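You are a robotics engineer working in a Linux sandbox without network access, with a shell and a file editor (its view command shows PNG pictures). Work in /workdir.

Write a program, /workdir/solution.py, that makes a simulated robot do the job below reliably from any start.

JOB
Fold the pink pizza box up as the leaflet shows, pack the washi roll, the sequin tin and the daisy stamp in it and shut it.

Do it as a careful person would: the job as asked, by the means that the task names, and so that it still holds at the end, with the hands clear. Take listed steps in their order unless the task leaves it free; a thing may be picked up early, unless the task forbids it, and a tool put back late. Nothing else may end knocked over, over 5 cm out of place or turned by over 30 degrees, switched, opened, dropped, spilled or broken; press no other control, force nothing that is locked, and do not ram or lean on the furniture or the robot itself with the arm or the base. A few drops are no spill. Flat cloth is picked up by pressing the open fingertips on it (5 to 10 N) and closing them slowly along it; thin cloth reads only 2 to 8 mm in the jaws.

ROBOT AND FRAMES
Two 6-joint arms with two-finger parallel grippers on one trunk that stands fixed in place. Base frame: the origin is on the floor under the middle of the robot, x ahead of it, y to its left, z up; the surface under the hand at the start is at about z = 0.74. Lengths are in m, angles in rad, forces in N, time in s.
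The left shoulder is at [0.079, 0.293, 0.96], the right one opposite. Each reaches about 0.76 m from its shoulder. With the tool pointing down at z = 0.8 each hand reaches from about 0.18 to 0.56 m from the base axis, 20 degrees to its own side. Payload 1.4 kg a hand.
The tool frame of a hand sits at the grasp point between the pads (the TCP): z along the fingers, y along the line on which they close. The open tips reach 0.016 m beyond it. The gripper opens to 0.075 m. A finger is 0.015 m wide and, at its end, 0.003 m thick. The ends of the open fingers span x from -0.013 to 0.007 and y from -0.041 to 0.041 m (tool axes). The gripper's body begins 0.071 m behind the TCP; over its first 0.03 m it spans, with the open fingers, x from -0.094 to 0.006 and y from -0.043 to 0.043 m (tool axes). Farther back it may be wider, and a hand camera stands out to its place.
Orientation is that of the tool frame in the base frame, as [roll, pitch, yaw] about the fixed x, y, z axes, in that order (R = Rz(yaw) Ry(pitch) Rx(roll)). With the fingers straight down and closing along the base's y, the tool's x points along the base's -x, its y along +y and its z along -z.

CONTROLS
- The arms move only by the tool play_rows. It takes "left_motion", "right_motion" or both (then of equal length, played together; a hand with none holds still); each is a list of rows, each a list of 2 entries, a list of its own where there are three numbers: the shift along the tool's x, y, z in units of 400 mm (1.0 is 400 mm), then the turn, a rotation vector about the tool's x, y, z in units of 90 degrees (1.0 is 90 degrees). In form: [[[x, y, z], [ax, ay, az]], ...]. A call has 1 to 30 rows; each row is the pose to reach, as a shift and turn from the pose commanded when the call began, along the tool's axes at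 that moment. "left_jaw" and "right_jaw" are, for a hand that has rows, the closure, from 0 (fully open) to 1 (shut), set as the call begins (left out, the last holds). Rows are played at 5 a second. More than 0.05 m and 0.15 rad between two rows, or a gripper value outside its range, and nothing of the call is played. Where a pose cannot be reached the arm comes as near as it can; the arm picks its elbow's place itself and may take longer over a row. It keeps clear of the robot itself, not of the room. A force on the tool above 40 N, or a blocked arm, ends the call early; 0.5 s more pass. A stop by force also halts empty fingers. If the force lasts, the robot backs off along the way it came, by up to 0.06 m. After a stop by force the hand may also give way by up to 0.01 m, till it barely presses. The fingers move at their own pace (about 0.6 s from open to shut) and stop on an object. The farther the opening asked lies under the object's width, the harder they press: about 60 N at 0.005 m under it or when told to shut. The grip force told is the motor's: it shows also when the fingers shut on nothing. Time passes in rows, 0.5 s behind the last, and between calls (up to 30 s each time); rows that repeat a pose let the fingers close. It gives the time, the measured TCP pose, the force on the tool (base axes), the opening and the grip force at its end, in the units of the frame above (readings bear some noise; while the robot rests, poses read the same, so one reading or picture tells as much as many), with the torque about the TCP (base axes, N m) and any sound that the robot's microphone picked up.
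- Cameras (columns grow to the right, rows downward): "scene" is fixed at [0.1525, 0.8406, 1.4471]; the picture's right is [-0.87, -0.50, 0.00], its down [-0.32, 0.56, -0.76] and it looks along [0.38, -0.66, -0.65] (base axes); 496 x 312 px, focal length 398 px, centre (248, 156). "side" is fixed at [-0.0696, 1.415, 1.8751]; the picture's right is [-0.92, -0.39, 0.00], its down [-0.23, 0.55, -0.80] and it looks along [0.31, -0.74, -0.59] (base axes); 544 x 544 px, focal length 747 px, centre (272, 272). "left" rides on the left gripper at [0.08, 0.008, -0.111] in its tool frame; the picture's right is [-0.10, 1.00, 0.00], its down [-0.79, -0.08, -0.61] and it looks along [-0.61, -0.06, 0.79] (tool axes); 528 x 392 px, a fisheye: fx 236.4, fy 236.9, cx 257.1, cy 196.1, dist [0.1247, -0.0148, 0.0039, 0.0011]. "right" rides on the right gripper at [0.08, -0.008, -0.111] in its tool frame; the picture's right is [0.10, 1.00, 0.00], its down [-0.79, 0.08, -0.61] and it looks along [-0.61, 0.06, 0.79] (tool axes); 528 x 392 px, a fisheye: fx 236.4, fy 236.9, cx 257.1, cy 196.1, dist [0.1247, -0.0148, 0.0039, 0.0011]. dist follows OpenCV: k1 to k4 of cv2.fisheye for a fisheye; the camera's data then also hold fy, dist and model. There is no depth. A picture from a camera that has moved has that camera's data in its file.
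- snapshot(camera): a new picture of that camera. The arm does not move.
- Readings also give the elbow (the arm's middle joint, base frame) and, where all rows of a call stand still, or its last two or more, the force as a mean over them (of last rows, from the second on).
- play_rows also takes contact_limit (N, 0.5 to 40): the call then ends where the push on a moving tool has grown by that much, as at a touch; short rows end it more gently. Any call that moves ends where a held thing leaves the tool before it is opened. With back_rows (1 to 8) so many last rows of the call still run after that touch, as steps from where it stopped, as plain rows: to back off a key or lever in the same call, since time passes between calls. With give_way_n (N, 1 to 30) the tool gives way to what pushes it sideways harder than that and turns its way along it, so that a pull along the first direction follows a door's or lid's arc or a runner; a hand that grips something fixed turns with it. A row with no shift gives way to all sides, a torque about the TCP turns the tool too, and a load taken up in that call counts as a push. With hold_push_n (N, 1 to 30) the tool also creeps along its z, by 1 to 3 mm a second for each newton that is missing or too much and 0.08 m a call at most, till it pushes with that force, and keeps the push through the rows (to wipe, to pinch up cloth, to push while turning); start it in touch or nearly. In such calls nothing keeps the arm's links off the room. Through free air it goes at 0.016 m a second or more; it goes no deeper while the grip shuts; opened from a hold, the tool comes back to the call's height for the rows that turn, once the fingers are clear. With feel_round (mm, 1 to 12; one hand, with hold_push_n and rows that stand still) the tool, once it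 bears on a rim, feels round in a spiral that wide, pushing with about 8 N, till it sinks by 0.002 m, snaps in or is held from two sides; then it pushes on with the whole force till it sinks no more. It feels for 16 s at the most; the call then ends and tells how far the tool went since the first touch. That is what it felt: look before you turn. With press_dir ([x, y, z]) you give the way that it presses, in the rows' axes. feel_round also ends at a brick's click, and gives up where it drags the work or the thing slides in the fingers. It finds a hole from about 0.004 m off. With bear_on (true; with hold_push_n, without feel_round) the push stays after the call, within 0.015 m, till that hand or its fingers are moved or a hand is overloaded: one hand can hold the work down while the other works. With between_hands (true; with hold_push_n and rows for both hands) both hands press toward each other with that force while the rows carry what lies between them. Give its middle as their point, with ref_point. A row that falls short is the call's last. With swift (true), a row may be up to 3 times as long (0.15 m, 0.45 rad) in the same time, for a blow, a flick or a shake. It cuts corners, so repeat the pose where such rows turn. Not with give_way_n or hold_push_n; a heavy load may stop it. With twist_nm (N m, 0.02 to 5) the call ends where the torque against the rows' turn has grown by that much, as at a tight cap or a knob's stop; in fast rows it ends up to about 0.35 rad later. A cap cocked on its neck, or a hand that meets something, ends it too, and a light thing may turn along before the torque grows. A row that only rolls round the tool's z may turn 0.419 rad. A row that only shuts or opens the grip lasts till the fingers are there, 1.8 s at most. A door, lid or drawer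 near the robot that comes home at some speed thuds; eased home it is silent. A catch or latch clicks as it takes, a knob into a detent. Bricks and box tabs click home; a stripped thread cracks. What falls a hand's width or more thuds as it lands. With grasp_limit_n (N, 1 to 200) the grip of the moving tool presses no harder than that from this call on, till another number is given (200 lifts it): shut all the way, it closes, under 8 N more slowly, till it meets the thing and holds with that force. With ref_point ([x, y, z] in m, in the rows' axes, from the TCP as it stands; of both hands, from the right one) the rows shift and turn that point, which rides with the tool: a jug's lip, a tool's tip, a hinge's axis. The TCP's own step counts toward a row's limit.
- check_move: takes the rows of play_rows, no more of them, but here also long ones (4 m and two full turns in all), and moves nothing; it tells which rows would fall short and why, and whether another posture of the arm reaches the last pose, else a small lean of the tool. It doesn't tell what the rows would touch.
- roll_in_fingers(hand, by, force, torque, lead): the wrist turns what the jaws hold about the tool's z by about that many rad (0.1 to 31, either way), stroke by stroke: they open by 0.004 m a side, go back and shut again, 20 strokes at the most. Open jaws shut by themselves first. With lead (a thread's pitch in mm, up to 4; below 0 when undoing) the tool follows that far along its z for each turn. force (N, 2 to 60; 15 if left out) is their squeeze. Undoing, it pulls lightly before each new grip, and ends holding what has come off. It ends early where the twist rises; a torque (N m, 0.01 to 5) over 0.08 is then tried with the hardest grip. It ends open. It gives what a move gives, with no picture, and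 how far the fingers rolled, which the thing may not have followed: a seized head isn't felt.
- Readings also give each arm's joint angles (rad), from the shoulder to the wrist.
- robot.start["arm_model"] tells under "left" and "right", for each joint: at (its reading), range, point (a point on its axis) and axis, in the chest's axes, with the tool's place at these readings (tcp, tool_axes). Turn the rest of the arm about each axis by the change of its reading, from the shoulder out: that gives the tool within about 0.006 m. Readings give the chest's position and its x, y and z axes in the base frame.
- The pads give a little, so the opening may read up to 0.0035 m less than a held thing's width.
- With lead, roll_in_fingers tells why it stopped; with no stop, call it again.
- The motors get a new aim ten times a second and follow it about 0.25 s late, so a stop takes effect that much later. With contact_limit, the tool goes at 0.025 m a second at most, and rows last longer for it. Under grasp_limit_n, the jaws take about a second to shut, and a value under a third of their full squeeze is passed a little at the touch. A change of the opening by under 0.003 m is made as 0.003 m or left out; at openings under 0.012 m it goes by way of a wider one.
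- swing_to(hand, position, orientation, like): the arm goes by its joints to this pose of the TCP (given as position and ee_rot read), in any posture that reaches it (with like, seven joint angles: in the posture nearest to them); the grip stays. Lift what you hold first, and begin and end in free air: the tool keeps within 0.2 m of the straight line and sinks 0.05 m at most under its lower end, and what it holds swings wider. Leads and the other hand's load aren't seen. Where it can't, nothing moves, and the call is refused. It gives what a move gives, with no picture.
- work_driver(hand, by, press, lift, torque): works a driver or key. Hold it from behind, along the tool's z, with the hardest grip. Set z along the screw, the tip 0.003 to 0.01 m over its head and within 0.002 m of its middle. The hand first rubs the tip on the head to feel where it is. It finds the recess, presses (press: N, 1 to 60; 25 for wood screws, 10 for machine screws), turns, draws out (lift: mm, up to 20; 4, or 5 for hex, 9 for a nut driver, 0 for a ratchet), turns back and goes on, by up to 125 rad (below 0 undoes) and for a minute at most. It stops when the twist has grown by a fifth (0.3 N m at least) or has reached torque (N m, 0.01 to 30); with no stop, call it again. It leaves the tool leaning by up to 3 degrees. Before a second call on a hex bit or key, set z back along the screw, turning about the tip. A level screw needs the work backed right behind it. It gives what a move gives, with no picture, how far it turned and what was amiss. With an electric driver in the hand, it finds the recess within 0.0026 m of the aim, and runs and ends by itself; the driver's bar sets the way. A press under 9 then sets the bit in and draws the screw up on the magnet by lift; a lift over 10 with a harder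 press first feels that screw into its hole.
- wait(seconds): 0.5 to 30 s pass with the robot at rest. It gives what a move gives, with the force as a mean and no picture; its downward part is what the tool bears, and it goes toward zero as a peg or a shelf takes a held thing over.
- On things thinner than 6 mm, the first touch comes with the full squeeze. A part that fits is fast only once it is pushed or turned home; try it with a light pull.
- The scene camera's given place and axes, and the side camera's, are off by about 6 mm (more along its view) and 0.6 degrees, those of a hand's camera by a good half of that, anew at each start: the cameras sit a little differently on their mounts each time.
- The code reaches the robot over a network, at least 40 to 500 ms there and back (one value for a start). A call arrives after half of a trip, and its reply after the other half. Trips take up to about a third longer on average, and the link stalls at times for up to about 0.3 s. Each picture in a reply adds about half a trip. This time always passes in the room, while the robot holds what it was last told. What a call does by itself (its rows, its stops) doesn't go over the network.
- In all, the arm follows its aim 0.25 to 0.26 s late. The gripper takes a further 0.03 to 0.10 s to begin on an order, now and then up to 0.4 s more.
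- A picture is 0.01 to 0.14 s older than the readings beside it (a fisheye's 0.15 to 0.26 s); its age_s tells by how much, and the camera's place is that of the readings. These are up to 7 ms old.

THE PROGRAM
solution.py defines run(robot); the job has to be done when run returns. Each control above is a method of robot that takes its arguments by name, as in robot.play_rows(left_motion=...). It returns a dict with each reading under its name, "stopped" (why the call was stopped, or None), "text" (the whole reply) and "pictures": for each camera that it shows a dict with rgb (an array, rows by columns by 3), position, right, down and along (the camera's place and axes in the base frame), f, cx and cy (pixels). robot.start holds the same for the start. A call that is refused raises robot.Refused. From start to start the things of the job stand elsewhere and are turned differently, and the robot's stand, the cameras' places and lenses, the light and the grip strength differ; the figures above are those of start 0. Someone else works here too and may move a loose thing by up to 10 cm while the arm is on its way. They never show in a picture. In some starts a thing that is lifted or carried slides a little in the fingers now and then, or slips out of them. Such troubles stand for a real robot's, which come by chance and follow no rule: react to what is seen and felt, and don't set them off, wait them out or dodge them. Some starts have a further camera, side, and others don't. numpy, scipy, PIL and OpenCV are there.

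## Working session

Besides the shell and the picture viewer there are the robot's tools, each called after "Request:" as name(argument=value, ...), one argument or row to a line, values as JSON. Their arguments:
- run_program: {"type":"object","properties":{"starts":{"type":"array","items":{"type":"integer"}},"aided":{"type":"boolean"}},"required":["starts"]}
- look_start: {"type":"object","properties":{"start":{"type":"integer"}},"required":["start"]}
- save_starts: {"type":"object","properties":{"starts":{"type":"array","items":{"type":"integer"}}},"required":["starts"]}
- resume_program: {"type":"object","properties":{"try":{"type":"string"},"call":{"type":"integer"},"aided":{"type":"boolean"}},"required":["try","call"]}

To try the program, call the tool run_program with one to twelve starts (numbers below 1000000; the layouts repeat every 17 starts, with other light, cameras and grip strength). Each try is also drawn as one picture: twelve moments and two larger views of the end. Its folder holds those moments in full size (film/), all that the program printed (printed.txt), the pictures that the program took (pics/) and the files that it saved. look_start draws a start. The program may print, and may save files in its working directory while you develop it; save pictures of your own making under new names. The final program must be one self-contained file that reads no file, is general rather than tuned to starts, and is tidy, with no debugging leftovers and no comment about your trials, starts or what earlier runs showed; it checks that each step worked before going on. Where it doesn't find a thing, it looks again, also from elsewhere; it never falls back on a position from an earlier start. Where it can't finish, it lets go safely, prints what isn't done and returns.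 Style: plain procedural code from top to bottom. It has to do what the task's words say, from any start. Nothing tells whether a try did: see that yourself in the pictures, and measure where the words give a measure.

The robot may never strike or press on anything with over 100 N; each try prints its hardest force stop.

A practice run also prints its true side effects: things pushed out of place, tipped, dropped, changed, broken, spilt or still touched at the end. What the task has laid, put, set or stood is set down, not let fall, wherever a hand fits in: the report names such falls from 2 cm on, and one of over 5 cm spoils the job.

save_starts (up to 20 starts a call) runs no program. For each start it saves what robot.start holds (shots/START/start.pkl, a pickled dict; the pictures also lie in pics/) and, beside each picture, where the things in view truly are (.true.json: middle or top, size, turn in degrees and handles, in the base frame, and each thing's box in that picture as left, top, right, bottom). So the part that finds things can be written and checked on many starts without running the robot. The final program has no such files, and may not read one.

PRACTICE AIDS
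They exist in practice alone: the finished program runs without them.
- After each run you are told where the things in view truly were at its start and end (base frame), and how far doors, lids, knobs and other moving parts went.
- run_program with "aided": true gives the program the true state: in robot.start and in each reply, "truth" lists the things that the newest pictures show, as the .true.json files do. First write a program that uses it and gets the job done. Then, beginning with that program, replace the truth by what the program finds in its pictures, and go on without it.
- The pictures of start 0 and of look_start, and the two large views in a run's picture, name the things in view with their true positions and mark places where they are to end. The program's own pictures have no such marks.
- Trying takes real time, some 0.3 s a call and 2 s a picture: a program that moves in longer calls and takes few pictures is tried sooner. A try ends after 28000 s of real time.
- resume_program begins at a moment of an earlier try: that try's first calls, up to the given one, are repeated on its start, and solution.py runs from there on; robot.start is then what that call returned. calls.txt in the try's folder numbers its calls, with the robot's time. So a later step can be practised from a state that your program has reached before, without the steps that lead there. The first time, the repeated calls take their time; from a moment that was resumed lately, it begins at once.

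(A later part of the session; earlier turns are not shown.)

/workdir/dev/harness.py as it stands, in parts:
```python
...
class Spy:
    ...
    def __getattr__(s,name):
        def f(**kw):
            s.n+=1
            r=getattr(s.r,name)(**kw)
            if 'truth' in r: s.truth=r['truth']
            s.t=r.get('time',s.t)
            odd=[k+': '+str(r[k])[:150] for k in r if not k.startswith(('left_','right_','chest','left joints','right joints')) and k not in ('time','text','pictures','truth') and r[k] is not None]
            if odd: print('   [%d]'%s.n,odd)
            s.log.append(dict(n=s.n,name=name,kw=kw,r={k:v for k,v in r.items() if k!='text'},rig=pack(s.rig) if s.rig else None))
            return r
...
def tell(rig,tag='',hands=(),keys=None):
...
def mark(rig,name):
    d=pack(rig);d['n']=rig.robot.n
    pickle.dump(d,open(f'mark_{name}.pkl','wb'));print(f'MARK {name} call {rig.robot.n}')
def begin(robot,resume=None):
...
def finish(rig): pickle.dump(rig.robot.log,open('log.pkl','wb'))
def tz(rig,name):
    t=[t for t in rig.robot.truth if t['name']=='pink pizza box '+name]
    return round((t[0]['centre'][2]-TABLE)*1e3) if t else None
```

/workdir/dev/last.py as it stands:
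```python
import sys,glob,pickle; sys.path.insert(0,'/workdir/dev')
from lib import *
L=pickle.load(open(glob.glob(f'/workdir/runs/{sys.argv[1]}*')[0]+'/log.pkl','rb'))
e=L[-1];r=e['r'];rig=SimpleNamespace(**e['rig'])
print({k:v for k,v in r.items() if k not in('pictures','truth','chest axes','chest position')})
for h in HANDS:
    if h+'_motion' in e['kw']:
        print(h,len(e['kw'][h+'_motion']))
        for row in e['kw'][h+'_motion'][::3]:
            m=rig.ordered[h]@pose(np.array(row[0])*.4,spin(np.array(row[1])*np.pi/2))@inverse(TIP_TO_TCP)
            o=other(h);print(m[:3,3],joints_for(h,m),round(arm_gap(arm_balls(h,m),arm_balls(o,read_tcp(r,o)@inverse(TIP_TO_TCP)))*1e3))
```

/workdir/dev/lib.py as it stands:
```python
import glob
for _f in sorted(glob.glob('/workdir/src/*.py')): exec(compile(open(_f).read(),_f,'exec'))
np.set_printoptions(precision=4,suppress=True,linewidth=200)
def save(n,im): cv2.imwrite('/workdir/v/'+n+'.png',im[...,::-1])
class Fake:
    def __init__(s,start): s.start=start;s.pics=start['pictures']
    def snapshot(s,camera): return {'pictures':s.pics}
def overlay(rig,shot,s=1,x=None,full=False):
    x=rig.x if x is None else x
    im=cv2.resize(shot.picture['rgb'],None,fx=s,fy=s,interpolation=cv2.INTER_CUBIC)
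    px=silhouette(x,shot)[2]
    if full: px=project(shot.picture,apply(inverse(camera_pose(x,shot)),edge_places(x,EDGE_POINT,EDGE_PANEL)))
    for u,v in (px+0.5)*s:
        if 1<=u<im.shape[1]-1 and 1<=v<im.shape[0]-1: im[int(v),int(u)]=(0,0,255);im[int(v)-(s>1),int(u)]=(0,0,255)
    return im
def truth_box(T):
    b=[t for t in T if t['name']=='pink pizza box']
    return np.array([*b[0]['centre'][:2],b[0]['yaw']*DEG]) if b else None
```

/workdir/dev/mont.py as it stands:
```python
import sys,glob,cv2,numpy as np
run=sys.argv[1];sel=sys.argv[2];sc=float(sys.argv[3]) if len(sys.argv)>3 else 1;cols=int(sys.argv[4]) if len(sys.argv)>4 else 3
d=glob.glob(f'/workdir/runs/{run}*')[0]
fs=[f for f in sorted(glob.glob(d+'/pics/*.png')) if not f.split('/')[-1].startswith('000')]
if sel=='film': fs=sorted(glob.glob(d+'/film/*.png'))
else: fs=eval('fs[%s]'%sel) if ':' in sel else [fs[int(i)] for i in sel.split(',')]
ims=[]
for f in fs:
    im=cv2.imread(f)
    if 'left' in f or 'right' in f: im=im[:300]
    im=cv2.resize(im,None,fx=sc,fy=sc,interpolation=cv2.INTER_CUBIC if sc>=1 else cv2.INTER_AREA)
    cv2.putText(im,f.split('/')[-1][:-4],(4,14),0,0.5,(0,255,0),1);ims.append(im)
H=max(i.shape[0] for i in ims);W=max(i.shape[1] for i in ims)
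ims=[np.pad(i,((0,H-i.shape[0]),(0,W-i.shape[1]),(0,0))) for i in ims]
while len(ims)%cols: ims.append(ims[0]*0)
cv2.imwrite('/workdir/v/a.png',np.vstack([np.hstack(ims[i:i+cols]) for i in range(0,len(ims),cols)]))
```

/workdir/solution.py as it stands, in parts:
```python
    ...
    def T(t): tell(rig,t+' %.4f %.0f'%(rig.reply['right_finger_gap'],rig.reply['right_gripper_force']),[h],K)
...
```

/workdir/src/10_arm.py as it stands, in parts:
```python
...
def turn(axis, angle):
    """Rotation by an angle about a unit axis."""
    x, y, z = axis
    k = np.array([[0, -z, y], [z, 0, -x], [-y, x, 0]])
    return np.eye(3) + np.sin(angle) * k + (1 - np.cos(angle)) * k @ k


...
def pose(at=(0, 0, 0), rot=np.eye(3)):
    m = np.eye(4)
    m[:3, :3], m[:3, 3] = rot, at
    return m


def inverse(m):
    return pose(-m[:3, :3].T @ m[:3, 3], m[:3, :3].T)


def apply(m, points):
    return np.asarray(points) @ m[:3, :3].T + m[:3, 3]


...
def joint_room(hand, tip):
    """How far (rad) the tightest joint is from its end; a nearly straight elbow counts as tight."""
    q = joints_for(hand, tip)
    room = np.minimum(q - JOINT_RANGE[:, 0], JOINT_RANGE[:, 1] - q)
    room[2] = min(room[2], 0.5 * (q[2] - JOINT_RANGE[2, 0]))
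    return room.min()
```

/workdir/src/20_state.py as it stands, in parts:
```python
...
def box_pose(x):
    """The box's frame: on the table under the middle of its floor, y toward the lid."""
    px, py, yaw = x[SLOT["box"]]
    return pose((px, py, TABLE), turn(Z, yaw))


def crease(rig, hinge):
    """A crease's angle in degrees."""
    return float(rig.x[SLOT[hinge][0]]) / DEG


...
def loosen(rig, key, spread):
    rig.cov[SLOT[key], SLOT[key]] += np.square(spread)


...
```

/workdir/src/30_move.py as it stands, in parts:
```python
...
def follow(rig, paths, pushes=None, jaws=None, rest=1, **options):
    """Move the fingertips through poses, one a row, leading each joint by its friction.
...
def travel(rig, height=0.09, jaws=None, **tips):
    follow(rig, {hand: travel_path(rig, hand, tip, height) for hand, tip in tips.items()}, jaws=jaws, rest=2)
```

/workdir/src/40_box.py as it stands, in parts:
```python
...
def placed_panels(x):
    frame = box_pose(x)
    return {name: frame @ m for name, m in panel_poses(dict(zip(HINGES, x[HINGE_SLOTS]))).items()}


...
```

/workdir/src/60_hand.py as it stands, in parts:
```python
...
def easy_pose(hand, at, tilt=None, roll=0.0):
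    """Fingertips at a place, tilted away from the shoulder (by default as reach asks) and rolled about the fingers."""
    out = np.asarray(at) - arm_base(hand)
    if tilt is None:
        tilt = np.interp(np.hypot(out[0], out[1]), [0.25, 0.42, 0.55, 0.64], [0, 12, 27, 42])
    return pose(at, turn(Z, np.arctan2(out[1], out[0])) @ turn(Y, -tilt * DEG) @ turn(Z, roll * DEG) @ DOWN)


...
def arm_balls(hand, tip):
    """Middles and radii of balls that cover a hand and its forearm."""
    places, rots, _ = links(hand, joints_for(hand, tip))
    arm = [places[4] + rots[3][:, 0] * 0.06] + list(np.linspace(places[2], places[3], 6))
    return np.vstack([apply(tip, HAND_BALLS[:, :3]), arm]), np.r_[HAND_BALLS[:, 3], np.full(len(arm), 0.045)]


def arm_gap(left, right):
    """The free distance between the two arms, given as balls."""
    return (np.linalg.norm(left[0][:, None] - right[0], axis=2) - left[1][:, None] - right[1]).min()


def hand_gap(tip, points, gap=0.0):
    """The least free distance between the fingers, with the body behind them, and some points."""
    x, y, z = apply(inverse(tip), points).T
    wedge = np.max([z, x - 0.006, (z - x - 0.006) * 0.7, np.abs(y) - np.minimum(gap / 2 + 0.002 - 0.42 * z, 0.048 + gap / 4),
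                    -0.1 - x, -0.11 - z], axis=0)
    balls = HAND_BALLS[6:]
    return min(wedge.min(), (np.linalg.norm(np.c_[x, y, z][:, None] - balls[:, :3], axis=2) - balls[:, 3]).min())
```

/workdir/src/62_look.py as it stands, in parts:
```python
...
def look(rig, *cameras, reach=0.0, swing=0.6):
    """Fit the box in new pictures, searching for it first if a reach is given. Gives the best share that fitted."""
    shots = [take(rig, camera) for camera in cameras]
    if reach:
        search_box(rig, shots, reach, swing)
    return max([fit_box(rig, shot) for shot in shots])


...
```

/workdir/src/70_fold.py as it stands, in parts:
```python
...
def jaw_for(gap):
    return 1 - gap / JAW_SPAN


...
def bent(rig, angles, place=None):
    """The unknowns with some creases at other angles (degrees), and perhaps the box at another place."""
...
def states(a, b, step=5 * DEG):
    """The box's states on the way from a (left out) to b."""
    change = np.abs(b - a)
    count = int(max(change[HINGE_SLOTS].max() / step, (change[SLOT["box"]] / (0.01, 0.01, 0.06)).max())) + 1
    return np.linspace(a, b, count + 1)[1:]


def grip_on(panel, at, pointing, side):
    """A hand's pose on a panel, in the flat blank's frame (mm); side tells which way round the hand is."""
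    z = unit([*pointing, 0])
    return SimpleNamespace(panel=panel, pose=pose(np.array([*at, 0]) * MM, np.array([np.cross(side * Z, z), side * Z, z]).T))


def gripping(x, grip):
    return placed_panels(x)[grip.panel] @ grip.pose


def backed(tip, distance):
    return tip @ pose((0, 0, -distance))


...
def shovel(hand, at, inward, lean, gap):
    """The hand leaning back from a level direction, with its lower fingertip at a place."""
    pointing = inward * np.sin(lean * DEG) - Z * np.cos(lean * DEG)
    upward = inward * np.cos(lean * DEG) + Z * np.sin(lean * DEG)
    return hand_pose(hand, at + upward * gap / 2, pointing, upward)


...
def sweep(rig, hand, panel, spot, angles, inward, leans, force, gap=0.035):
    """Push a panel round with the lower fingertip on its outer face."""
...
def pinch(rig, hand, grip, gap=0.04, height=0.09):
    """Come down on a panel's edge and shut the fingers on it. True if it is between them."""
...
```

View /workdir/start0/pics/000_side.png

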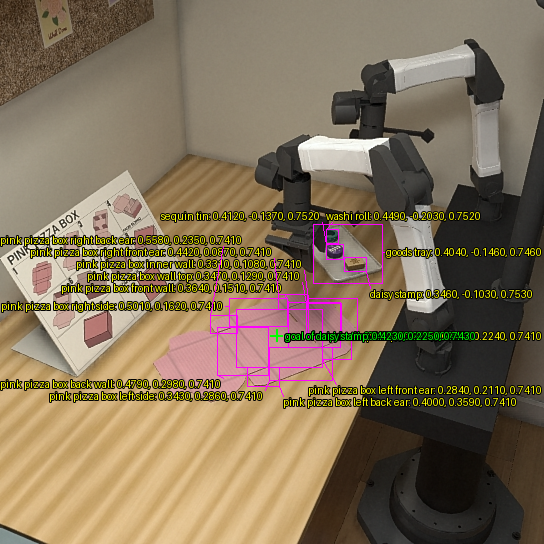

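View /workdir/runs/044_start14/film/11_698s.png

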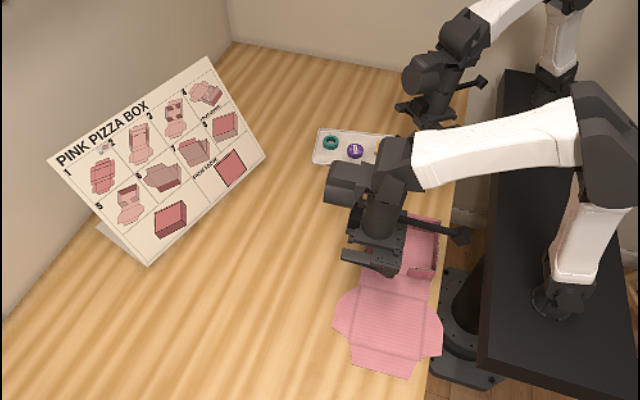

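```bash
cd /workdir; cat > /tmp/w4.py <<'E'
exec(open('/tmp/w1.py').read().split("if __name__")[0])
PTS={n:np.array(list(o)+list(EDGE_POINT[EDGE_PANEL==i][::3])) for i,(n,o) in enumerate(OUTLINES.items())}
what=sys.argv[1];rng=np.random.default_rng(int(sys.argv[2]));END=float(sys.argv[3])
sx={'left':-1,'right':1,'flap':0}[what];hinge=what+' wing' if sx else 'flap'
R=pose((0,-.097,.0033),np.array([np.cross(Z,Y),Z,Y]).T@turn(Y,-28*DEG))
def score(p,s,show=False):
    a,b=p[:4],p[4:8];t=p[8]
    g=grip_on(hinge,(sx*102,212),(-sx*np.sin(t*DEG),-np.cos(t*DEG)),s) if sx else grip_on('flap',(0,270),(np.sin(t*DEG),-np.cos(t*DEG)),s)
    ms=[]
    for u in np.linspace(0,1,5):
        q=a+(b-a)*u;base={'back wall':q[3],hinge:u*END}
        if not sx: base.update({'left wing':88,'right wing':88})
        if sx>0: base['left wing']=88
        x=bent(rig,base,(q[0]*MM,q[1]*MM,q[2]*DEG));PP=placed_panels(x);m=PP[hinge]@g.pose;r=PP['front wall']@R
        P=np.vstack([apply(PP[n],PTS[n]) for n in PP if n!=hinge])
        lb,rb=arm_balls('left',m),arm_balls('right',r)
        low=P[P[:,2]<TABLE+.06]
        ms.append([min(joint_room('left',m),joint_room('left',backed(m,.04)) if u==0 else 9)/.15,joint_room('right',r)/.15,(hand_gap(m,P)+.002)/.004,arm_gap(lb,rb)/.03,((lb[0][:11,0]-lb[1][:11]).min()-.15)/.03,((rb[0][:11,0]-rb[1][:11]).min()-.13)/.03,(low[:,1].min()-.055)/.015,(.66-P[:,0].max())/.02,(q[0]-315)/15,((lb[0][:11,2]-lb[1][:11]).min()-TABLE)/.01])
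    ms=np.array(ms)
    if show: print(np.round(ms.min(0),1),flush=True)
    return min(ms.min(),1.3)-.001*np.abs(a-b).sum()
lo=np.array([320,130,-100,45,320,130,-100,3 if not sx else 30,0 if sx else -40]);hi=np.array([480,280,90,88]*2+[60 if sx else 40])
for s in (1,-1):
    pop=rng.uniform(lo,hi,(150,9));pop[:,4:7]=pop[:,:3];sc=np.array([score(p,s) for p in pop]);k=np.argsort(-sc)[:30];pop,sc=pop[k],sc[k]
    for it in range(60):
        for i in range(len(pop)):
            a,b=pop[rng.choice(len(pop),2,replace=False)];best=pop[np.argsort(-sc)[rng.integers(5)]]
            c=np.where(rng.random(9)<.85,pop[i]+.6*(best-pop[i])+.6*(a-b),pop[i]).clip(lo,hi);v=score(c,s)
            if v>sc[i]: pop[i],sc[i]=c,v
    p=pop[sc.argmax()];print(what,s,round(sc.max(),2),np.round(p).astype(int),end=' ');score(p,s,True)
E
export OMP_NUM_THREADS=1 OPENBLAS_NUM_THREADS=1
time ( (timeout 280 python3 -u /tmp/w4.py left 0 150; timeout 280 python3 -u /tmp/w4.py flap 0 145) > /tmp/o1 & (timeout 280 python3 -u /tmp/w4.py right 0 150;timeout 280 python3 -u /tmp/w4.py left 1 150) > /tmp/o2; wait ); cat /tmp/o1 /tmp/o2
```

```text
left 1 0.95 [467 173  31  80 467 173  29  44  25] [ 1.   1.   1.   1.   1.   7.4  1.2  4.5 10.1 10.5]
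left -1 0.76 [377 176 -37  45 350 185  24  30  55] [0.9 1.5 0.9 1.8 1.  2.1 1.2 4.3 2.4 7.9]
flap 1 0.82 [378 166  81  78 387 170  62   3 -40] [0.9 1.1 0.9 0.9 1.  7.6 0.9 8.7 4.2 1. ]
flap -1 1.16 [449 193  11  45 450 194   8   5  39] [3.8 1.2 1.2 1.2 2.6 5.6 3.7 6.1 8.9 1.2]
right 1 -2.23 [320 278  36  45 320 278  37  49  32] [-2.2  0.6 -2.2  2.4 -0.7  3.1  8.1 11.8  0.3  9.6]
right -1 1.3 [405 178  58  61 405 178  58  61  29] [ 1.6  1.6  1.3  1.4  2.2  7.8  1.4  7.7  6.  11.3]
left 1 0.95 [464 172  32  81 464 172  32  39  25] [1.3 1.2 1.  1.  1.  7.6 1.1 4.7 9.9 9.6]
left -1 0.77 [452 164 -13  63 331 166  20  30  56] [1.  1.9 1.  1.2 1.  2.3 1.3 3.4 1.1 7.9]
real	2m41.041s
user	5m10.622s
sys	0m0.573s
```

```bash
cd /workdir; cat > solution.py <<'E'
import sys; sys.path.insert(0,'/workdir/dev')
from harness import *
def run(robot):
    rig=begin(robot,('044_start14','rolled'))
    try: work(rig)
    finally: finish(rig)
K=['Ls','Rs','Lbe','Rbe','fw','top','in','bw','lid','Lw','Rw','flap']
FRONT=SimpleNamespace(panel='front wall',pose=pose((0,-.097,.0033),np.array([np.cross(Z,Y),Z,Y]).T@turn(Y,-28*DEG)))
def both(rig,grips,angles,place=None):
    goal=bent(rig,angles,None if place is None else (place[0],place[1],place[2]*DEG));xs=states(rig.x,goal)
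    follow(rig,{h:[gripping(x,g) for x in xs] for h,g in grips.items()},rest=2);rig.x=goal
def work(rig):
    T=lambda t,h=('left','right'):tell(rig,t,h,K)
    pinch(rig,'right',FRONT);T('pinched',['right'])
    both(rig,{'right':FRONT},{},(.44,.18,10));T('moved',['right'])
    B=box_pose(rig.x);inward=-B[:3,1]
    travel(rig,.1,jaws={'left':0},left=easy_pose('left',(.33,.40,.90)))
    loosen(rig,'box',[.003,.003,.03]);print(look(rig,'left'));T('looked',[])
    B=box_pose(rig.x);inward=-B[:3,1];level=rig.aim['right']
    edge=B@pose((0,-.0692,0));pitched=edge@pose(rot=turn(X,6*DEG))@inverse(edge)@level
    go(rig,'right',pitched,swing=.03,rest=2);T('pitched',['right']);print(tz(rig,'lid flap'))
    S=lambda y,z:shovel('left',apply(B,(0,y*MM,z*MM)),inward,50,.05)
    travel(rig,.1,jaws={'left':jaw_for(.05)},left=S(300,9))
    go(rig,'left',S(268,9),step=.006);T('under');print(tz(rig,'lid flap'))
    go(rig,'right',level,swing=.03,rest=2);T('level');print(tz(rig,'lid flap'))
    rig.x=bent(rig,{'back wall':3})
    sweep(rig,'left','flap',(0,270),{'back wall':45},inward,(50,50),1,.05);T('45')
    sweep(rig,'left','flap',(0,270),{'back wall':91},inward,(50,45),1,.05);T('91')
    robot=rig.robot;robot.snapshot(camera='scene');robot.wait(seconds=6);T('waited')
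    sweep(rig,'left','flap',(0,270),{'back wall':45},inward,(45,50),0,.05);T('back')
    go(rig,'left',backed(rig.aim['left'],.05),step=.01);T('off')
    mark(rig,'back')
E
```

```text
(no output)
```

Request:
resume_program(
  try="044_start14",
  call=279,
  aided=true,
)

```text
start 14: the program crashed; ended at 739 s after 15 calls; force stops 0; side effects: swap box front is still touched; swap box inner is still touched; swap box flap is still touched; picture: runs/045_start14/film.png
truly, at the start (base frame, m): pink pizza box middle [0.46, 0.279, 0.741], turned -160.0 degrees; washi roll middle [0.593, -0.082, 0.752], turned 99.0 degrees; pink pizza box inside top [0.461, 0.277, 0.743], turned -160.0 degrees; sequin tin middle [0.518, -0.07, 0.752], turned 111.0 degrees; daisy stamp middle [0.45, -0.101, 0.753], turned 91.0 degrees; pink pizza box right back ear middle [0.398, 0.157, 0.741], turned to 0.0 degrees (shut 90.0, open 0.0); pink pizza box right side middle [0.366, 0.244, 0.741], turned to -0.0 degrees (shut 90.0, open 0.0); goods tray middle [0.52, -0.082, 0.746], turned 99.0 degrees; pink pizza box right lid wing middle [0.439, 0.075, 0.741], turned to 0.0 degrees (shut 90.0, open 0.0); pink pizza box right front ear middle [0.333, 0.333, 0.741], turned to -0.0 degrees (shut 90.0, open 0.0); pink pizza box back wall middle [0.492, 0.191, 0.741], turned to -0.0 degrees (shut 90.0, open 0.0); pink pizza box lid flap middle [0.551, 0.03, 0.741], turned to 0.0 degrees (shut 90.0, open 0.0); pink pizza box lid middle [0.522, 0.108, 0.741], turned to 0.0 degrees (shut 90.0, open 0.0); pink pizza box front wall middle [0.428, 0.366, 0.741], turned to -0.0 degrees (shut 90.0, open 0.0); pink pizza box wall top middle [0.419, 0.392, 0.741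], turned to -0.0 degrees (shut 90.0, open 0.0); pink pizza box inner wall middle [0.41, 0.417, 0.741], turned to 0.0 degrees (shut 90.0, open 0.0)
truly, at the end (base frame, m): pink pizza box middle [0.438, 0.178, 0.742], turned 11.0 degrees; washi roll middle [0.593, -0.082, 0.752], turned 99.0 degrees; pink pizza box inside top [0.438, 0.18, 0.744], turned 11.0 degrees; sequin tin middle [0.518, -0.07, 0.752], turned 111.0 degrees; daisy stamp middle [0.45, -0.101, 0.753], turned 91.0 degrees; pink pizza box wall top middle [0.45, 0.114, 0.791], turned to 81.2 degrees (shut 90.0, open 0.0); pink pizza box inner wall middle [0.45, 0.117, 0.767], turned to 99.3 degrees (shut 90.0, open 0.0); pink pizza box front wall middle [0.451, 0.11, 0.766], turned to 90.4 degrees (shut 90.0, open 0.0); pink pizza box lid flap middle [0.398, 0.39, 0.872], turned to 1.5 degrees (shut 90.0, open 0.0); pink pizza box left front ear middle [0.403, 0.105, 0.767], turned to 89.9 degrees (shut 90.0, open 0.0); pink pizza box right front ear middle [0.497, 0.122, 0.767], turned to 89.9 degrees (shut 90.0, open 0.0); pink pizza box left side middle [0.363, 0.164, 0.766], turned to 88.9 degrees (shut 90.0, open 0.0); pink pizza box lid middle [0.41, 0.329, 0.816], turned to 0.5 degrees (shut 90.0, open 0.0); pink pizza box right side middle [0.514, 0.192, 0.767], turned to 88.9 degrees (shut 90.0, open 0.0); pink pizza box right lid wing middle [0.498, 0.347, 0.818], turned to 0.7 degrees (shut 90.0, open 0.0); pink pizza box left back ear middle [0.377, 0.235, 0.766], turned to 87.8 degrees (shut 90.0, open 0.0)
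truly, parts that move: pink pizza box right back ear turns from 90 (shut) to 0 (open) degrees: 0 at the start, 0 to 85.9 on the way, 85.4 at the end; pink pizza box right side turns from 90 (shut) to 0 (open) degrees: -0 at the start, -0 to 90.1 on the way, 88.9 at the end; pink pizza box right lid wing turns from 90 (shut) to 0 (open) degrees: 0 at the start, 0 to 0.8 on the way, 0.7 at the end; pink pizza box right front ear turns from 90 (shut) to 0 (open) degrees: -0 at the start, -0 to 100.5 on the way, 89.9 at the end; pink pizza box back wall turns from 90 (shut) to 0 (open) degrees: -0 at the start, -1.2 to 84.4 on the way, 84.4 at the end; pink pizza box lid flap turns from 90 (shut) to 0 (open) degrees: 0 at the start, 0 to 2.7 on the way, 1.5 at the end; pink pizza box lid turns from 90 (shut) to 0 (open) degrees: 0 at the start, -0.7 to 13.1 on the way, 0.5 at the end; pink pizza box front wall turns from 90 (shut) to 0 (open) degrees: -0 at the start, -0 to 91.3 on the way, 90.4 at the end
Rs=89 Lbe=87 Rbe=85 fw=90 top=81 in=99 bw=0 Lw=1 box 439,180,10 est+0+1-1
[286 715s] pitched Ls=89 Rs=89 Lbe=87 Rbe=85 fw=90 top=81 in=99 bw=-1 Lw=1 box 438,177,10 tilt 5 est+1+4-1 |r at -0,-73,26.8 err -1.4,-3.2,-2.5 F [6 5 0]
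None
[288 721s] under Ls=89 Rs=89 fw=90 top=81 in=99 lid=-0 Lw=1 Rw=1 flap=0 box 438,178,10 tilt 5 est+1+3-1 |l at -2,250,26.3 err -2.0,-2.3,-1.8 F [ 5  4 -2] |r at 0,-73,26.9 err -1.4,-3.0,-2.4 F [6 5 0]
30
[289 723s] level Ls=89 Rs=89 fw=90 top=81 in=99 lid=3 Lw=1 Rw=1 flap=0 box 439,181,10 est+0-0-1 |l at -1,250,25.8 err -1.4,-2.1,-2.3 F [ 5  4 -2] |r at 1,-67,26.9 err -0.3,-0.9,-2.3 F [-6 -7  1]
19
[290 726s] 45 Ls=89 Rs=89 Lbe=87 fw=90 top=81 in=99 lid=13 Rw=1 flap=3 box 440,179,10 tilt 1 est-1+2-1 |l at 9,198,154.9 err 8.6,1.9,-6.7 F [ 5  3 -1] |r at 2,-69,27.4 err 0.2,-2.6,-1.8 F [-5 -7  1]
[291 729s] 91 Ls=89 Rs=89 Lbe=89 fw=90 top=81 in=99 bw=83 lid=11 flap=2 box 439,178,10 est+0+3-1 |l at -1,45,220.2 err -0.9,-3.8,0.3 F [6 2 2] |r at 1,-70,27.3 err -0.6,-3.1,-1.9 F [-5 -5  0]
   [292] ['taken: ']
[293 736s] waited Ls=89 Rs=89 Lbe=89 fw=90 top=81 in=99 bw=84 lid=10 flap=2 box 438,178,11 est+1+3-2 |l at -1,45,220.2 err -0.9,-3.8,0.3 F [6 2 2] |r at 1,-70,27.3 err -0.6,-3.1,-1.9 F [-5 -5  0]
[294 739s] back Ls=89 Rs=89 Lbe=88 fw=90 top=81 in=99 lid=0 Rw=1 flap=2 box 438,178,11 est+1+3-2 |l at 8,199,152.7 err 8.1,3.4,-8.9 F [-7 -3  0] |r at 1,-69,27.2 err -0.6,-2.7,-2.0 F [-4 -5  2]
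Traceback (most recent call last):
  File "solution.py", line 5, in run
    try: work(rig)
         ~~~~^^^^^
  File "solution.py", line 31, in work
    go(rig,'left',backed(rig.aim['left'],.05),step=.01);T('off')
    ~~^^^^^^^^^^^^^^^^^^^^^^^^^^^^^^^^^^^^^^^^^^^^^^^^^
  File "/workdir/src/30_move.py", line 75, in go
    follow(rig, {hand: through([rig.aim[hand], *poses], step, swing)},
    ~~~~~~^^^^^^^^^^^^^^^^^^^^^^^^^^^^^^^^^^^^^^^^^^^^^^^^^^^^^^^^^^^^
  File "/workdir/src/30_move.py", line 60, in follow
    raise Trouble(f"the {hand} arm can't reach {np.round(tip[:3, 3], 3)}")
lib.Trouble: the left arm can't reach [0.407 0.382 0.908]
```

```bash
cd /workdir; python3 - <<'E'
s=open('solution.py').read()
a=s.index("    sweep(rig,'left','flap',(0,270),{'back wall':45},inward,(50,50)")
s=s[:a]+'''    sweep(rig,'left','flap',(0,270),{'back wall':45},inward,(50,45),1,.05);T('45')
    sweep(rig,'left','flap',(0,270),{'back wall':98},inward,(45,45),1,.05);T('91')
    robot=rig.robot;robot.wait(seconds=6);T('waited')
    sweep(rig,'left','flap',(0,270),{'back wall':45},inward,(45,35),0,.05);T('back')
    go(rig,'left',backed(rig.aim['left'],.03),step=.01);T('off')
    rig.x=bent(rig,{'back wall':53})
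    travel(rig,.2,jaws={'left':0},left=easy_pose('left',(.30,.36,.96)))
    both(rig,{'right':FRONT},{},(.465,.172,31));T('moved',['right'])
    loosen(rig,'box',[.003,.003,.03]);loosen(rig,'back wall',.08);print(look(rig,'left','scene'),crease(rig,'back wall'));T('looked',[])
    mark(rig,'back')
'''
open('solution.py','w').write(s)
E
```

```text
(no output)
```

Request:
resume_program(
  try="044_start14",
  call=279,
  aided=true,
)

```text
start 14: the program crashed; ended at 728 s after 12 calls; force stops 0; side effects: swap box front is still touched; swap box inner is still touched; swap box flap is still touched; picture: runs/046_start14/film.png
truly, at the start (base frame, m): pink pizza box middle [0.46, 0.279, 0.741], turned -160.0 degrees; washi roll middle [0.593, -0.082, 0.752], turned 99.0 degrees; pink pizza box inside top [0.461, 0.277, 0.743], turned -160.0 degrees; sequin tin middle [0.518, -0.07, 0.752], turned 111.0 degrees; daisy stamp middle [0.45, -0.101, 0.753], turned 91.0 degrees; pink pizza box right back ear middle [0.398, 0.157, 0.741], turned to 0.0 degrees (shut 90.0, open 0.0); pink pizza box right side middle [0.366, 0.244, 0.741], turned to -0.0 degrees (shut 90.0, open 0.0); goods tray middle [0.52, -0.082, 0.746], turned 99.0 degrees; pink pizza box right lid wing middle [0.439, 0.075, 0.741], turned to 0.0 degrees (shut 90.0, open 0.0); pink pizza box right front ear middle [0.333, 0.333, 0.741], turned to -0.0 degrees (shut 90.0, open 0.0); pink pizza box back wall middle [0.492, 0.191, 0.741], turned to -0.0 degrees (shut 90.0, open 0.0); pink pizza box lid flap middle [0.551, 0.03, 0.741], turned to 0.0 degrees (shut 90.0, open 0.0); pink pizza box lid middle [0.522, 0.108, 0.741], turned to 0.0 degrees (shut 90.0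, open 0.0); pink pizza box front wall middle [0.428, 0.366, 0.741], turned to -0.0 degrees (shut 90.0, open 0.0); pink pizza box wall top middle [0.419, 0.392, 0.741], turned to -0.0 degrees (shut 90.0, open 0.0); pink pizza box inner wall middle [0.41, 0.417, 0.741], turned to 0.0 degrees (shut 90.0, open 0.0)
truly, at the end (base frame, m): pink pizza box middle [0.437, 0.179, 0.742], turned 10.0 degrees; washi roll middle [0.593, -0.082, 0.752], turned 99.0 degrees; pink pizza box inside top [0.437, 0.18, 0.743], turned 10.0 degrees; sequin tin middle [0.518, -0.07, 0.752], turned 111.0 degrees; daisy stamp middle [0.45, -0.101, 0.753], turned 91.0 degrees; pink pizza box wall top middle [0.449, 0.115, 0.791], turned to 80.9 degrees (shut 90.0, open 0.0); pink pizza box inner wall middle [0.448, 0.117, 0.767], turned to 99.6 degrees (shut 90.0, open 0.0); pink pizza box front wall middle [0.45, 0.111, 0.766], turned to 90.3 degrees (shut 90.0, open 0.0); pink pizza box lid flap middle [0.426, 0.242, 0.937], turned to 2.4 degrees (shut 90.0, open 0.0); pink pizza box left front ear middle [0.402, 0.106, 0.767], turned to 89.8 degrees (shut 90.0, open 0.0); pink pizza box left side middle [0.362, 0.165, 0.766], turned to 88.9 degrees (shut 90.0, open 0.0); pink pizza box right side middle [0.513, 0.193, 0.766], turned to 88.9 degrees (shut 90.0, open 0.0); pink pizza box lid middle [0.425, 0.248, 0.853], turned to 11.4 degrees (shut 90.0, open 0.0); pink pizza box back wall middle [0.424, 0.25, 0.766], turned to 82.8 degrees (shut 90.0, open 0.0); pink pizza box left back ear middle [0.376, 0.235, 0.766], turned to 89.0 degrees (shut 90.0, open 0.0); pink pizza box right lid wing middle [0.513, 0.264, 0.856], turned to 0.7 degrees (shut 90.0, open 0.0)
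truly, parts that move: pink pizza box right back ear turns from 90 (shut) to 0 (open) degrees: 0 at the start, 0 to 89 on the way, 89 at the end; pink pizza box right side turns from 90 (shut) to 0 (open) degrees: -0 at the start, -0 to 88.9 on the way, 88.9 at the end; pink pizza box right lid wing turns from 90 (shut) to 0 (open) degrees: 0 at the start, 0 to 0.8 on the way, 0.7 at the end; pink pizza box right front ear turns from 90 (shut) to 0 (open) degrees: -0 at the start, -0 to -0 on the way, -0 at the end; pink pizza box back wall turns from 90 (shut) to 0 (open) degrees: -0 at the start, -0.8 to 82.8 on the way, 82.8 at the end; pink pizza box lid flap turns from 90 (shut) to 0 (open) degrees: 0 at the start, 0 to 2.4 on the way, 2.4 at the end; pink pizza box lid turns from 90 (shut) to 0 (open) degrees: 0 at the start, 0 to 13.1 on the way, 11.4 at the end; pink pizza box front wall turns from 90 (shut) to 0 (open) degrees: -0 at the start, -0 to 90.5 on the way, 90.3 at the end
282 706s] pinched Ls=89 Rs=89 Lbe=87 Rbe=85 fw=90 top=81 in=100 bw=-0 lid=0 Rw=1 box 338,196,3 est+2-0-0 |r at -1,-68,26.0 err -0.7,-1.7,-3.2 F [-3 -6  0]
[283 709s] moved Ls=89 Rs=89 Lbe=87 Rbe=85 fw=90 top=81 in=100 bw=-0 lid=0 Lw=1 box 440,180,10 est+0+0+0 |r at 0,-68,26.1 err 0.1,-1.7,-3.1 F [-7 -6 -1]
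   [285] ['taken: ']
0.49201277955271566
[285 711s] looked Ls=89 Rs=89 Lbe=87 Rbe=85 fw=90 top=81 in=100 bw=-0 lid=0 Lw=1 flap=0 box 440,180,10 est+2+1-0
[286 714s] pitched Ls=89 Rs=89 Lbe=87 Rbe=85 fw=90 top=81 in=100 bw=-1 lid=0 Lw=1 flap=0 box 439,177,10 tilt 5 est+3+4-0 |r at -2,-73,26.6 err -0.7,-3.2,-2.7 F [6 5 0]
29
[288 721s] under Ls=89 Rs=89 Lbe=87 Rbe=85 fw=90 top=81 in=100 lid=0 Lw=1 Rw=1 flap=0 box 439,178,10 tilt 5 est+3+3-0 |l at -1,249,26.5 err -1.3,-2.5,-1.6 F [ 4  4 -3] |r at -2,-73,26.8 err -0.8,-2.7,-2.5 F [ 6  5 -1]
31
[289 723s] level Ls=89 Rs=89 Lbe=87 Rbe=85 fw=90 top=81 in=100 lid=3 Lw=1 Rw=1 flap=0 box 439,180,10 est+3+1-0 |l at -1,250,26.0 err -0.7,-2.0,-2.1 F [ 5  4 -2] |r at -2,-68,27.1 err -0.7,-1.2,-2.1 F [-7 -6  0]
19
[290 725s] 45 Ls=89 Rs=89 Lbe=87 Rbe=85 fw=90 top=81 in=100 lid=13 Lw=1 Rw=1 flap=2 box 438,180,10 est+4+1-0 |l at -1,192,160.7 err -0.7,-2.6,0.5 F [5 5 0] |r at -3,-68,27.4 err -1.4,-1.6,-1.8 F [-7 -7  0]
   [291] ['left hand out of reach, approached as far as the arm can: row 10 (row 10: the arm would meet the other arm; short by 0.008 m and 0.0 rad)']
Traceback (most recent call last):
  File "solution.py", line 5, in run
    try: work(rig)
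         ~~~~^^^^^
  File "solution.py", line 28, in work
    sweep(rig,'left','flap',(0,270),{'back wall':98},inward,(45,45),1,.05);T('91')
    ~~~~~^^^^^^^^^^^^^^^^^^^^^^^^^^^^^^^^^^^^^^^^^^^^^^^^^^^^^^^^^^^^^^^^^
  File "/workdir/src/70_fold.py", line 121, in sweep
    follow(rig, {hand: path}, {hand: pushes}, {hand: jaw_for(gap)})
    ~~~~~~^^^^^^^^^^^^^^^^^^^^^^^^^^^^^^^^^^^^^^^^^^^^^^^^^^^^^^^^^
  File "/workdir/src/30_move.py", line 70, in follow
    play(rig, orders, jaws, **options)
    ~~~~^^^^^^^^^^^^^^^^^^^^^^^^^^^^^^
  File "/workdir/src/30_move.py", line 42, in play
    raise (Slip if "left the tool" in cause else Trouble)(f"a move ended early: {cause}")
lib.Trouble: a move ended early: left hand out of reach, approached as far as the arm can
```

```bash
cd /workdir; python3 dev/last.py 046; python3 dev/mont.py 046 film 0.6 4
```

```text
{'stopped': None, 'time': 728.1, 'left_position': [0.4319, 0.2351, 0.971], 'left_ee_rot': [-2.346, -0.065, -2.96], 'left_wrist_force': [5.9, 2.4, 1.1], 'left_wrist_torque': [0.08, 0.05, 0.01], 'left_finger_gap': 0.05, 'left_gripper_force': 0.4, 'left_joint angles': [-0.152, 0.548, 0.0, 1.372, 1.257, 0.773, 0.042], 'left_elbow': [0.216, 0.3242, 1.185], 'left hand out of reach, approached as far as the arm can': 'row 10 (row 10: the arm would meet the other arm; short by 0.008 m and 0.0 rad)', 'right_position': [0.4397, 0.1164, 0.7829], 'right_ee_rot': [-3.117, 0.48, -2.925], 'right_wrist_force': [-4.4, -5.6, 1.2], 'right_wrist_torque': [0.11, -0.01, -0.03], 'right_finger_gap': 0.0086, 'right_gripper_force': 58.9, 'right_joint angles': [0.878, 1.148, 0.0, 0.859, 0.759, 1.878, 0.609], 'right_elbow': [0.2261, -0.0993, 1.0681], "left joints allow a turn about the tool's z of": [2.094, -2.094]}
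left 12
[0.4142 0.347  0.9237] [-0.4623  0.7239  1.2529  1.4786  0.7982 -0.369 ] 146
[0.4202 0.3054 0.9502] [-0.3641  0.6316  1.2936  1.4399  0.7723 -0.2413] 100
[0.427  0.2589 0.9653] [-0.2489  0.559   1.3429  1.3493  0.7548 -0.0841] 53
[0.4342 0.2104 0.9678] [-0.1251  0.5132  1.3995  1.2119  0.7537  0.0892] 5
```

View /workdir/runs/046_start14/film/../film.png

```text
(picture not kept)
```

```bash
cd /workdir; sed -i "s/{'back wall':98},inward,(45,45),1,.05)/{'back wall':95},inward,(45,45),1,.025)/; s/(45,35),0,.05)/(45,35),0,.025)/" solution.py; sed -i "s/k not in ('time','text','pictures','truth')/k not in ('time','text','pictures','truth','taken')/" dev/harness.py
```

```text
(no output)
```

Request:
resume_program(
  try="044_start14",
  call=279,
  aided=true,
)

```text
start 14: the program crashed; ended at 729 s after 12 calls; force stops 0; side effects: swap box front is still touched; swap box inner is still touched; swap box flap is still touched; picture: runs/047_start14/film.png
truly, at the start (base frame, m): pink pizza box middle [0.46, 0.279, 0.741], turned -160.0 degrees; washi roll middle [0.593, -0.082, 0.752], turned 99.0 degrees; pink pizza box inside top [0.461, 0.277, 0.743], turned -160.0 degrees; sequin tin middle [0.518, -0.07, 0.752], turned 111.0 degrees; daisy stamp middle [0.45, -0.101, 0.753], turned 91.0 degrees; pink pizza box right back ear middle [0.398, 0.157, 0.741], turned to 0.0 degrees (shut 90.0, open 0.0); pink pizza box right side middle [0.366, 0.244, 0.741], turned to -0.0 degrees (shut 90.0, open 0.0); goods tray middle [0.52, -0.082, 0.746], turned 99.0 degrees; pink pizza box right lid wing middle [0.439, 0.075, 0.741], turned to 0.0 degrees (shut 90.0, open 0.0); pink pizza box right front ear middle [0.333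, 0.333, 0.741], turned to -0.0 degrees (shut 90.0, open 0.0); pink pizza box back wall middle [0.492, 0.191, 0.741], turned to -0.0 degrees (shut 90.0, open 0.0); pink pizza box lid flap middle [0.551, 0.03, 0.741], turned to 0.0 degrees (shut 90.0, open 0.0); pink pizza box lid middle [0.522, 0.108, 0.741], turned to 0.0 degrees (shut 90.0, open 0.0); pink pizza box front wall middle [0.428, 0.366, 0.741], turned to -0.0 degrees (shut 90.0, open 0.0); pink pizza box wall top middle [0.419, 0.392, 0.741], turned to -0.0 degrees (shut 90.0, open 0.0); pink pizza box inner wall middle [0.41, 0.417, 0.741], turned to 0.0 degrees (shut 90.0, open 0.0)
truly, at the end (base frame, m): pink pizza box middle [0.438, 0.178, 0.742], turned 10.0 degrees; washi roll middle [0.593, -0.082, 0.752], turned 99.0 degrees; pink pizza box inside top [0.438, 0.18, 0.743], turned 10.0 degrees; sequin tin middle [0.518, -0.07, 0.752], turned 111.0 degrees; daisy stamp middle [0.45, -0.101, 0.753], turned 91.0 degrees; pink pizza box wall top middle [0.45, 0.114, 0.79], turned to 81.0 degrees (shut 90.0, open 0.0); pink pizza box inner wall middle [0.449, 0.117, 0.767], turned to 99.5 degrees (shut 90.0, open 0.0); pink pizza box front wall middle [0.45, 0.11, 0.766], turned to 90.3 degrees (shut 90.0, open 0.0); pink pizza box lid flap middle [0.427, 0.237, 0.936], turned to 2.4 degrees (shut 90.0, open 0.0); pink pizza box left front ear middle [0.403, 0.105, 0.766], turned to 89.8 degrees (shut 90.0, open 0.0); pink pizza box left side middle [0.362, 0.164, 0.766], turned to 88.9 degrees (shut 90.0, open 0.0); pink pizza box lid middle [0.426, 0.245, 0.853], turned to 11.3 degrees (shut 90.0, open 0.0); pink pizza box right side middle [0.514, 0.192, 0.766], turned to 88.9 degrees (shut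 90.0, open 0.0); pink pizza box right lid wing middle [0.514, 0.261, 0.856], turned to 0.7 degrees (shut 90.0, open 0.0); pink pizza box back wall middle [0.425, 0.249, 0.766], turned to 84.0 degrees (shut 90.0, open 0.0); pink pizza box left lid wing middle [0.337, 0.229, 0.856], turned to 0.8 degrees (shut 90.0, open 0.0)
truly, parts that move: pink pizza box right back ear turns from 90 (shut) to 0 (open) degrees: 0 at the start, 0 to 85.4 on the way, 85.4 at the end; pink pizza box right side turns from 90 (shut) to 0 (open) degrees: -0 at the start, -0 to 88.9 on the way, 88.9 at the end; pink pizza box right lid wing turns from 90 (shut) to 0 (open) degrees: 0 at the start, 0 to 0.8 on the way, 0.7 at the end; pink pizza box right front ear turns from 90 (shut) to 0 (open) degrees: -0 at the start, -0 to -0 on the way, -0 at the end; pink pizza box back wall turns from 90 (shut) to 0 (open) degrees: -0 at the start, -0.7 to 84 on the way, 84 at the end; pink pizza box lid flap turns from 90 (shut) to 0 (open) degrees: 0 at the start, 0 to 2.4 on the way, 2.4 at the end; pink pizza box lid turns from 90 (shut) to 0 (open) degrees: 0 at the start, 0 to 13 on the way, 11.3 at the end; pink pizza box front wall turns from 90 (shut) to 0 (open) degrees: -0 at the start, -0 to 90.5 on the way, 90.3 at the end
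gap 0.0086 58.6
[282 706s] pinched Ls=89 Rs=89 Lbe=87 Rbe=85 fw=90 top=81 in=99 bw=0 lid=0 Rw=1 box 339,196,3 est+1-0-0 |r at -1,-67,26.5 err -0.7,-1.3,-2.7 F [-3 -6  0]
[283 709s] moved Ls=89 Rs=89 Lbe=87 Rbe=85 fw=90 top=81 in=100 bw=0 lid=0 Lw=1 box 439,181,10 est+1-1+0 |r at -0,-67,26.7 err -0.4,-0.7,-2.5 F [-5 -4  0]
0.5436893203883495
[285 711s] looked Ls=89 Rs=89 Lbe=87 Rbe=85 fw=90 top=81 in=100 bw=-0 lid=0 Lw=1 flap=0 box 439,181,10 est+1+0-1
[286 714s] pitched Ls=89 Rs=89 Lbe=87 Rbe=85 fw=90 top=81 in=100 bw=-1 lid=-0 Lw=1 flap=0 box 438,177,10 tilt 5 est+2+4-1 |r at -1,-73,27.0 err -1.7,-2.9,-2.3 F [6 5 0]
27
[288 721s] under Ls=89 Rs=89 Lbe=87 Rbe=85 fw=90 top=81 in=100 lid=-0 Lw=1 Rw=1 flap=0 box 439,178,10 tilt 5 est+1+3-1 |l at -1,250,26.2 err -1.5,-2.0,-2.0 F [ 5  4 -2] |r at -0,-73,27.0 err -1.2,-2.3,-2.2 F [6 5 0]
30
[289 723s] level Ls=89 Rs=89 Lbe=87 Rbe=85 fw=90 top=81 in=100 lid=3 Lw=1 Rw=1 flap=0 box 440,181,10 est-0+0-1 |l at -1,250,26.0 err -1.3,-2.2,-2.2 F [ 4  4 -2] |r at 1,-68,27.2 err -0.1,-1.1,-2.0 F [-6 -7  1]
18
[290 726s] 45 Ls=89 Rs=89 Lbe=87 Rbe=85 fw=90 top=81 in=100 lid=13 Lw=1 Rw=1 flap=2 box 439,180,10 tilt 1 est+1+1-1 |l at -1,191,160.8 err -0.8,-3.1,0.6 F [4 3 0] |r at 1,-69,27.4 err -0.6,-1.6,-1.8 F [-5 -6  1]
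   [291] ['left hand out of reach, approached as far as the arm can: row 11 (row 11: the arm would meet the other arm; short by 0.009 m and 0.0 rad)']
Traceback (most recent call last):
  File "solution.py", line 5, in run
    try: work(rig)
         ~~~~^^^^^
  File "solution.py", line 28, in work
    sweep(rig,'left','flap',(0,270),{'back wall':95},inward,(45,45),1,.025);T('91')
    ~~~~~^^^^^^^^^^^^^^^^^^^^^^^^^^^^^^^^^^^^^^^^^^^^^^^^^^^^^^^^^^^^^^^^^^
  File "/workdir/src/70_fold.py", line 121, in sweep
    follow(rig, {hand: path}, {hand: pushes}, {hand: jaw_for(gap)})
    ~~~~~~^^^^^^^^^^^^^^^^^^^^^^^^^^^^^^^^^^^^^^^^^^^^^^^^^^^^^^^^^
  File "/workdir/src/30_move.py", line 70, in follow
    play(rig, orders, jaws, **options)
    ~~~~^^^^^^^^^^^^^^^^^^^^^^^^^^^^^^
  File "/workdir/src/30_move.py", line 42, in play
    raise (Slip if "left the tool" in cause else Trouble)(f"a move ended early: {cause}")
lib.Trouble: a move ended early: left hand out of reach, approached as far as the arm can
```

```bash
cd /workdir; python3 dev/last.py 047 | tail -5; cat > /tmp/a.py <<'E'
exec(open('/tmp/w1.py').read().split("if __name__")[0])
R=pose((0,-.097,.0033),np.array([np.cross(Z,Y),Z,Y]).T@turn(Y,-28*DEG))
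for place in [(.44,.18,10),(.465,.172,31),(.40,.18,20)]:
  x=bent(rig,{'back wall':95},(place[0],place[1],place[2]*DEG));PP=placed_panels(x);r=PP['front wall']@R;B=box_pose(x)
  for px in (-40,0,40):
    m=shovel('left',apply(PP['flap'],(px*MM,.27,0)),-B[:3,1],45,.025)
    a,b=arm_balls('left',m),arm_balls('right',r);D=np.linalg.norm(a[0][:,None]-b[0],axis=2)-a[1][:,None]-b[1]
    i,j=np.unravel_index(D.argmin(),D.shape);print(place,px,i,j,round(D.min()*1e3),apply(inverse(B),b[0][j]),round(joint_room('left',m),2))
E
python3 /tmp/a.py
```

```text
left 12
[0.4105 0.3585 0.9128] [-0.4841  0.7528  1.2427  1.4846  0.8225 -0.4059] 160
[0.4173 0.3178 0.9398] [-0.3936  0.659   1.2924  1.4478  0.7816 -0.2902] 115
[0.4233 0.2742 0.9552] [-0.287   0.5822  1.3483  1.3656  0.7609 -0.147 ] 70
[0.4297 0.2284 0.9595] [-0.171   0.5289  1.4094  1.2404  0.7525  0.0142] 24
(0.44, 0.18, 10) -40 0 11 26 [-0.004  -0.0305  0.2335] 0.46
(0.44, 0.18, 10) 0 0 11 23 [-0.004  -0.0305  0.2335] 0.39
(0.44, 0.18, 10) 40 0 11 36 [-0.004  -0.0305  0.2335] 0.28
(0.465, 0.172, 31) -40 0 11 51 [ 0.0051 -0.0535  0.2384] 0.85
(0.465, 0.172, 31) 0 0 11 45 [ 0.0051 -0.0535  0.2384] 0.79
(0.465, 0.172, 31) 40 0 11 53 [ 0.0051 -0.0535  0.2384] 0.69
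(0.4, 0.18, 20) -40 0 11 34 [-0.0002 -0.0373  0.2356] 0.69
(0.4, 0.18, 20) 0 0 11 29 [-0.0002 -0.0373  0.2356] 0.64
(0.4, 0.18, 20) 40 0 11 41 [-0.0002 -0.0373  0.2356] 0.58
```

```bash
cd /workdir; sed -i "s/(.44,.18,10)/(.465,.172,31)/" solution.py; python3 - <<'E'
s=open('solution.py').read()
s=s.replace("    both(rig,{'right':FRONT},{},(.465,.172,31));T('moved',['right'])\n    loosen","    loosen")
open('solution.py','w').write(s)
E
cat solution.py | tail -22
```

```text
    pinch(rig,'right',FRONT);T('pinched',['right'])
    both(rig,{'right':FRONT},{},(.465,.172,31));T('moved',['right'])
    B=box_pose(rig.x);inward=-B[:3,1]
    travel(rig,.1,jaws={'left':0},left=easy_pose('left',(.33,.40,.90)))
    loosen(rig,'box',[.003,.003,.03]);print(look(rig,'left'));T('looked',[])
    B=box_pose(rig.x);inward=-B[:3,1];level=rig.aim['right']
    edge=B@pose((0,-.0692,0));pitched=edge@pose(rot=turn(X,6*DEG))@inverse(edge)@level
    go(rig,'right',pitched,swing=.03,rest=2);T('pitched',['right']);print(tz(rig,'lid flap'))
    S=lambda y,z:shovel('left',apply(B,(0,y*MM,z*MM)),inward,50,.05)
    travel(rig,.1,jaws={'left':jaw_for(.05)},left=S(300,9))
    go(rig,'left',S(268,9),step=.006);T('under');print(tz(rig,'lid flap'))
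    go(rig,'right',level,swing=.03,rest=2);T('level');print(tz(rig,'lid flap'))
    rig.x=bent(rig,{'back wall':3})
    sweep(rig,'left','flap',(0,270),{'back wall':45},inward,(50,45),1,.05);T('45')
    sweep(rig,'left','flap',(0,270),{'back wall':95},inward,(45,45),1,.025);T('91')
    robot=rig.robot;robot.wait(seconds=6);T('waited')
    sweep(rig,'left','flap',(0,270),{'back wall':45},inward,(45,35),0,.025);T('back')
    go(rig,'left',backed(rig.aim['left'],.03),step=.01);T('off')
    rig.x=bent(rig,{'back wall':53})
    travel(rig,.2,jaws={'left':0},left=easy_pose('left',(.30,.36,.96)))
    loosen(rig,'box',[.003,.003,.03]);loosen(rig,'back wall',.08);print(look(rig,'left','scene'),crease(rig,'back wall'));T('looked',[])
    mark(rig,'back')
```

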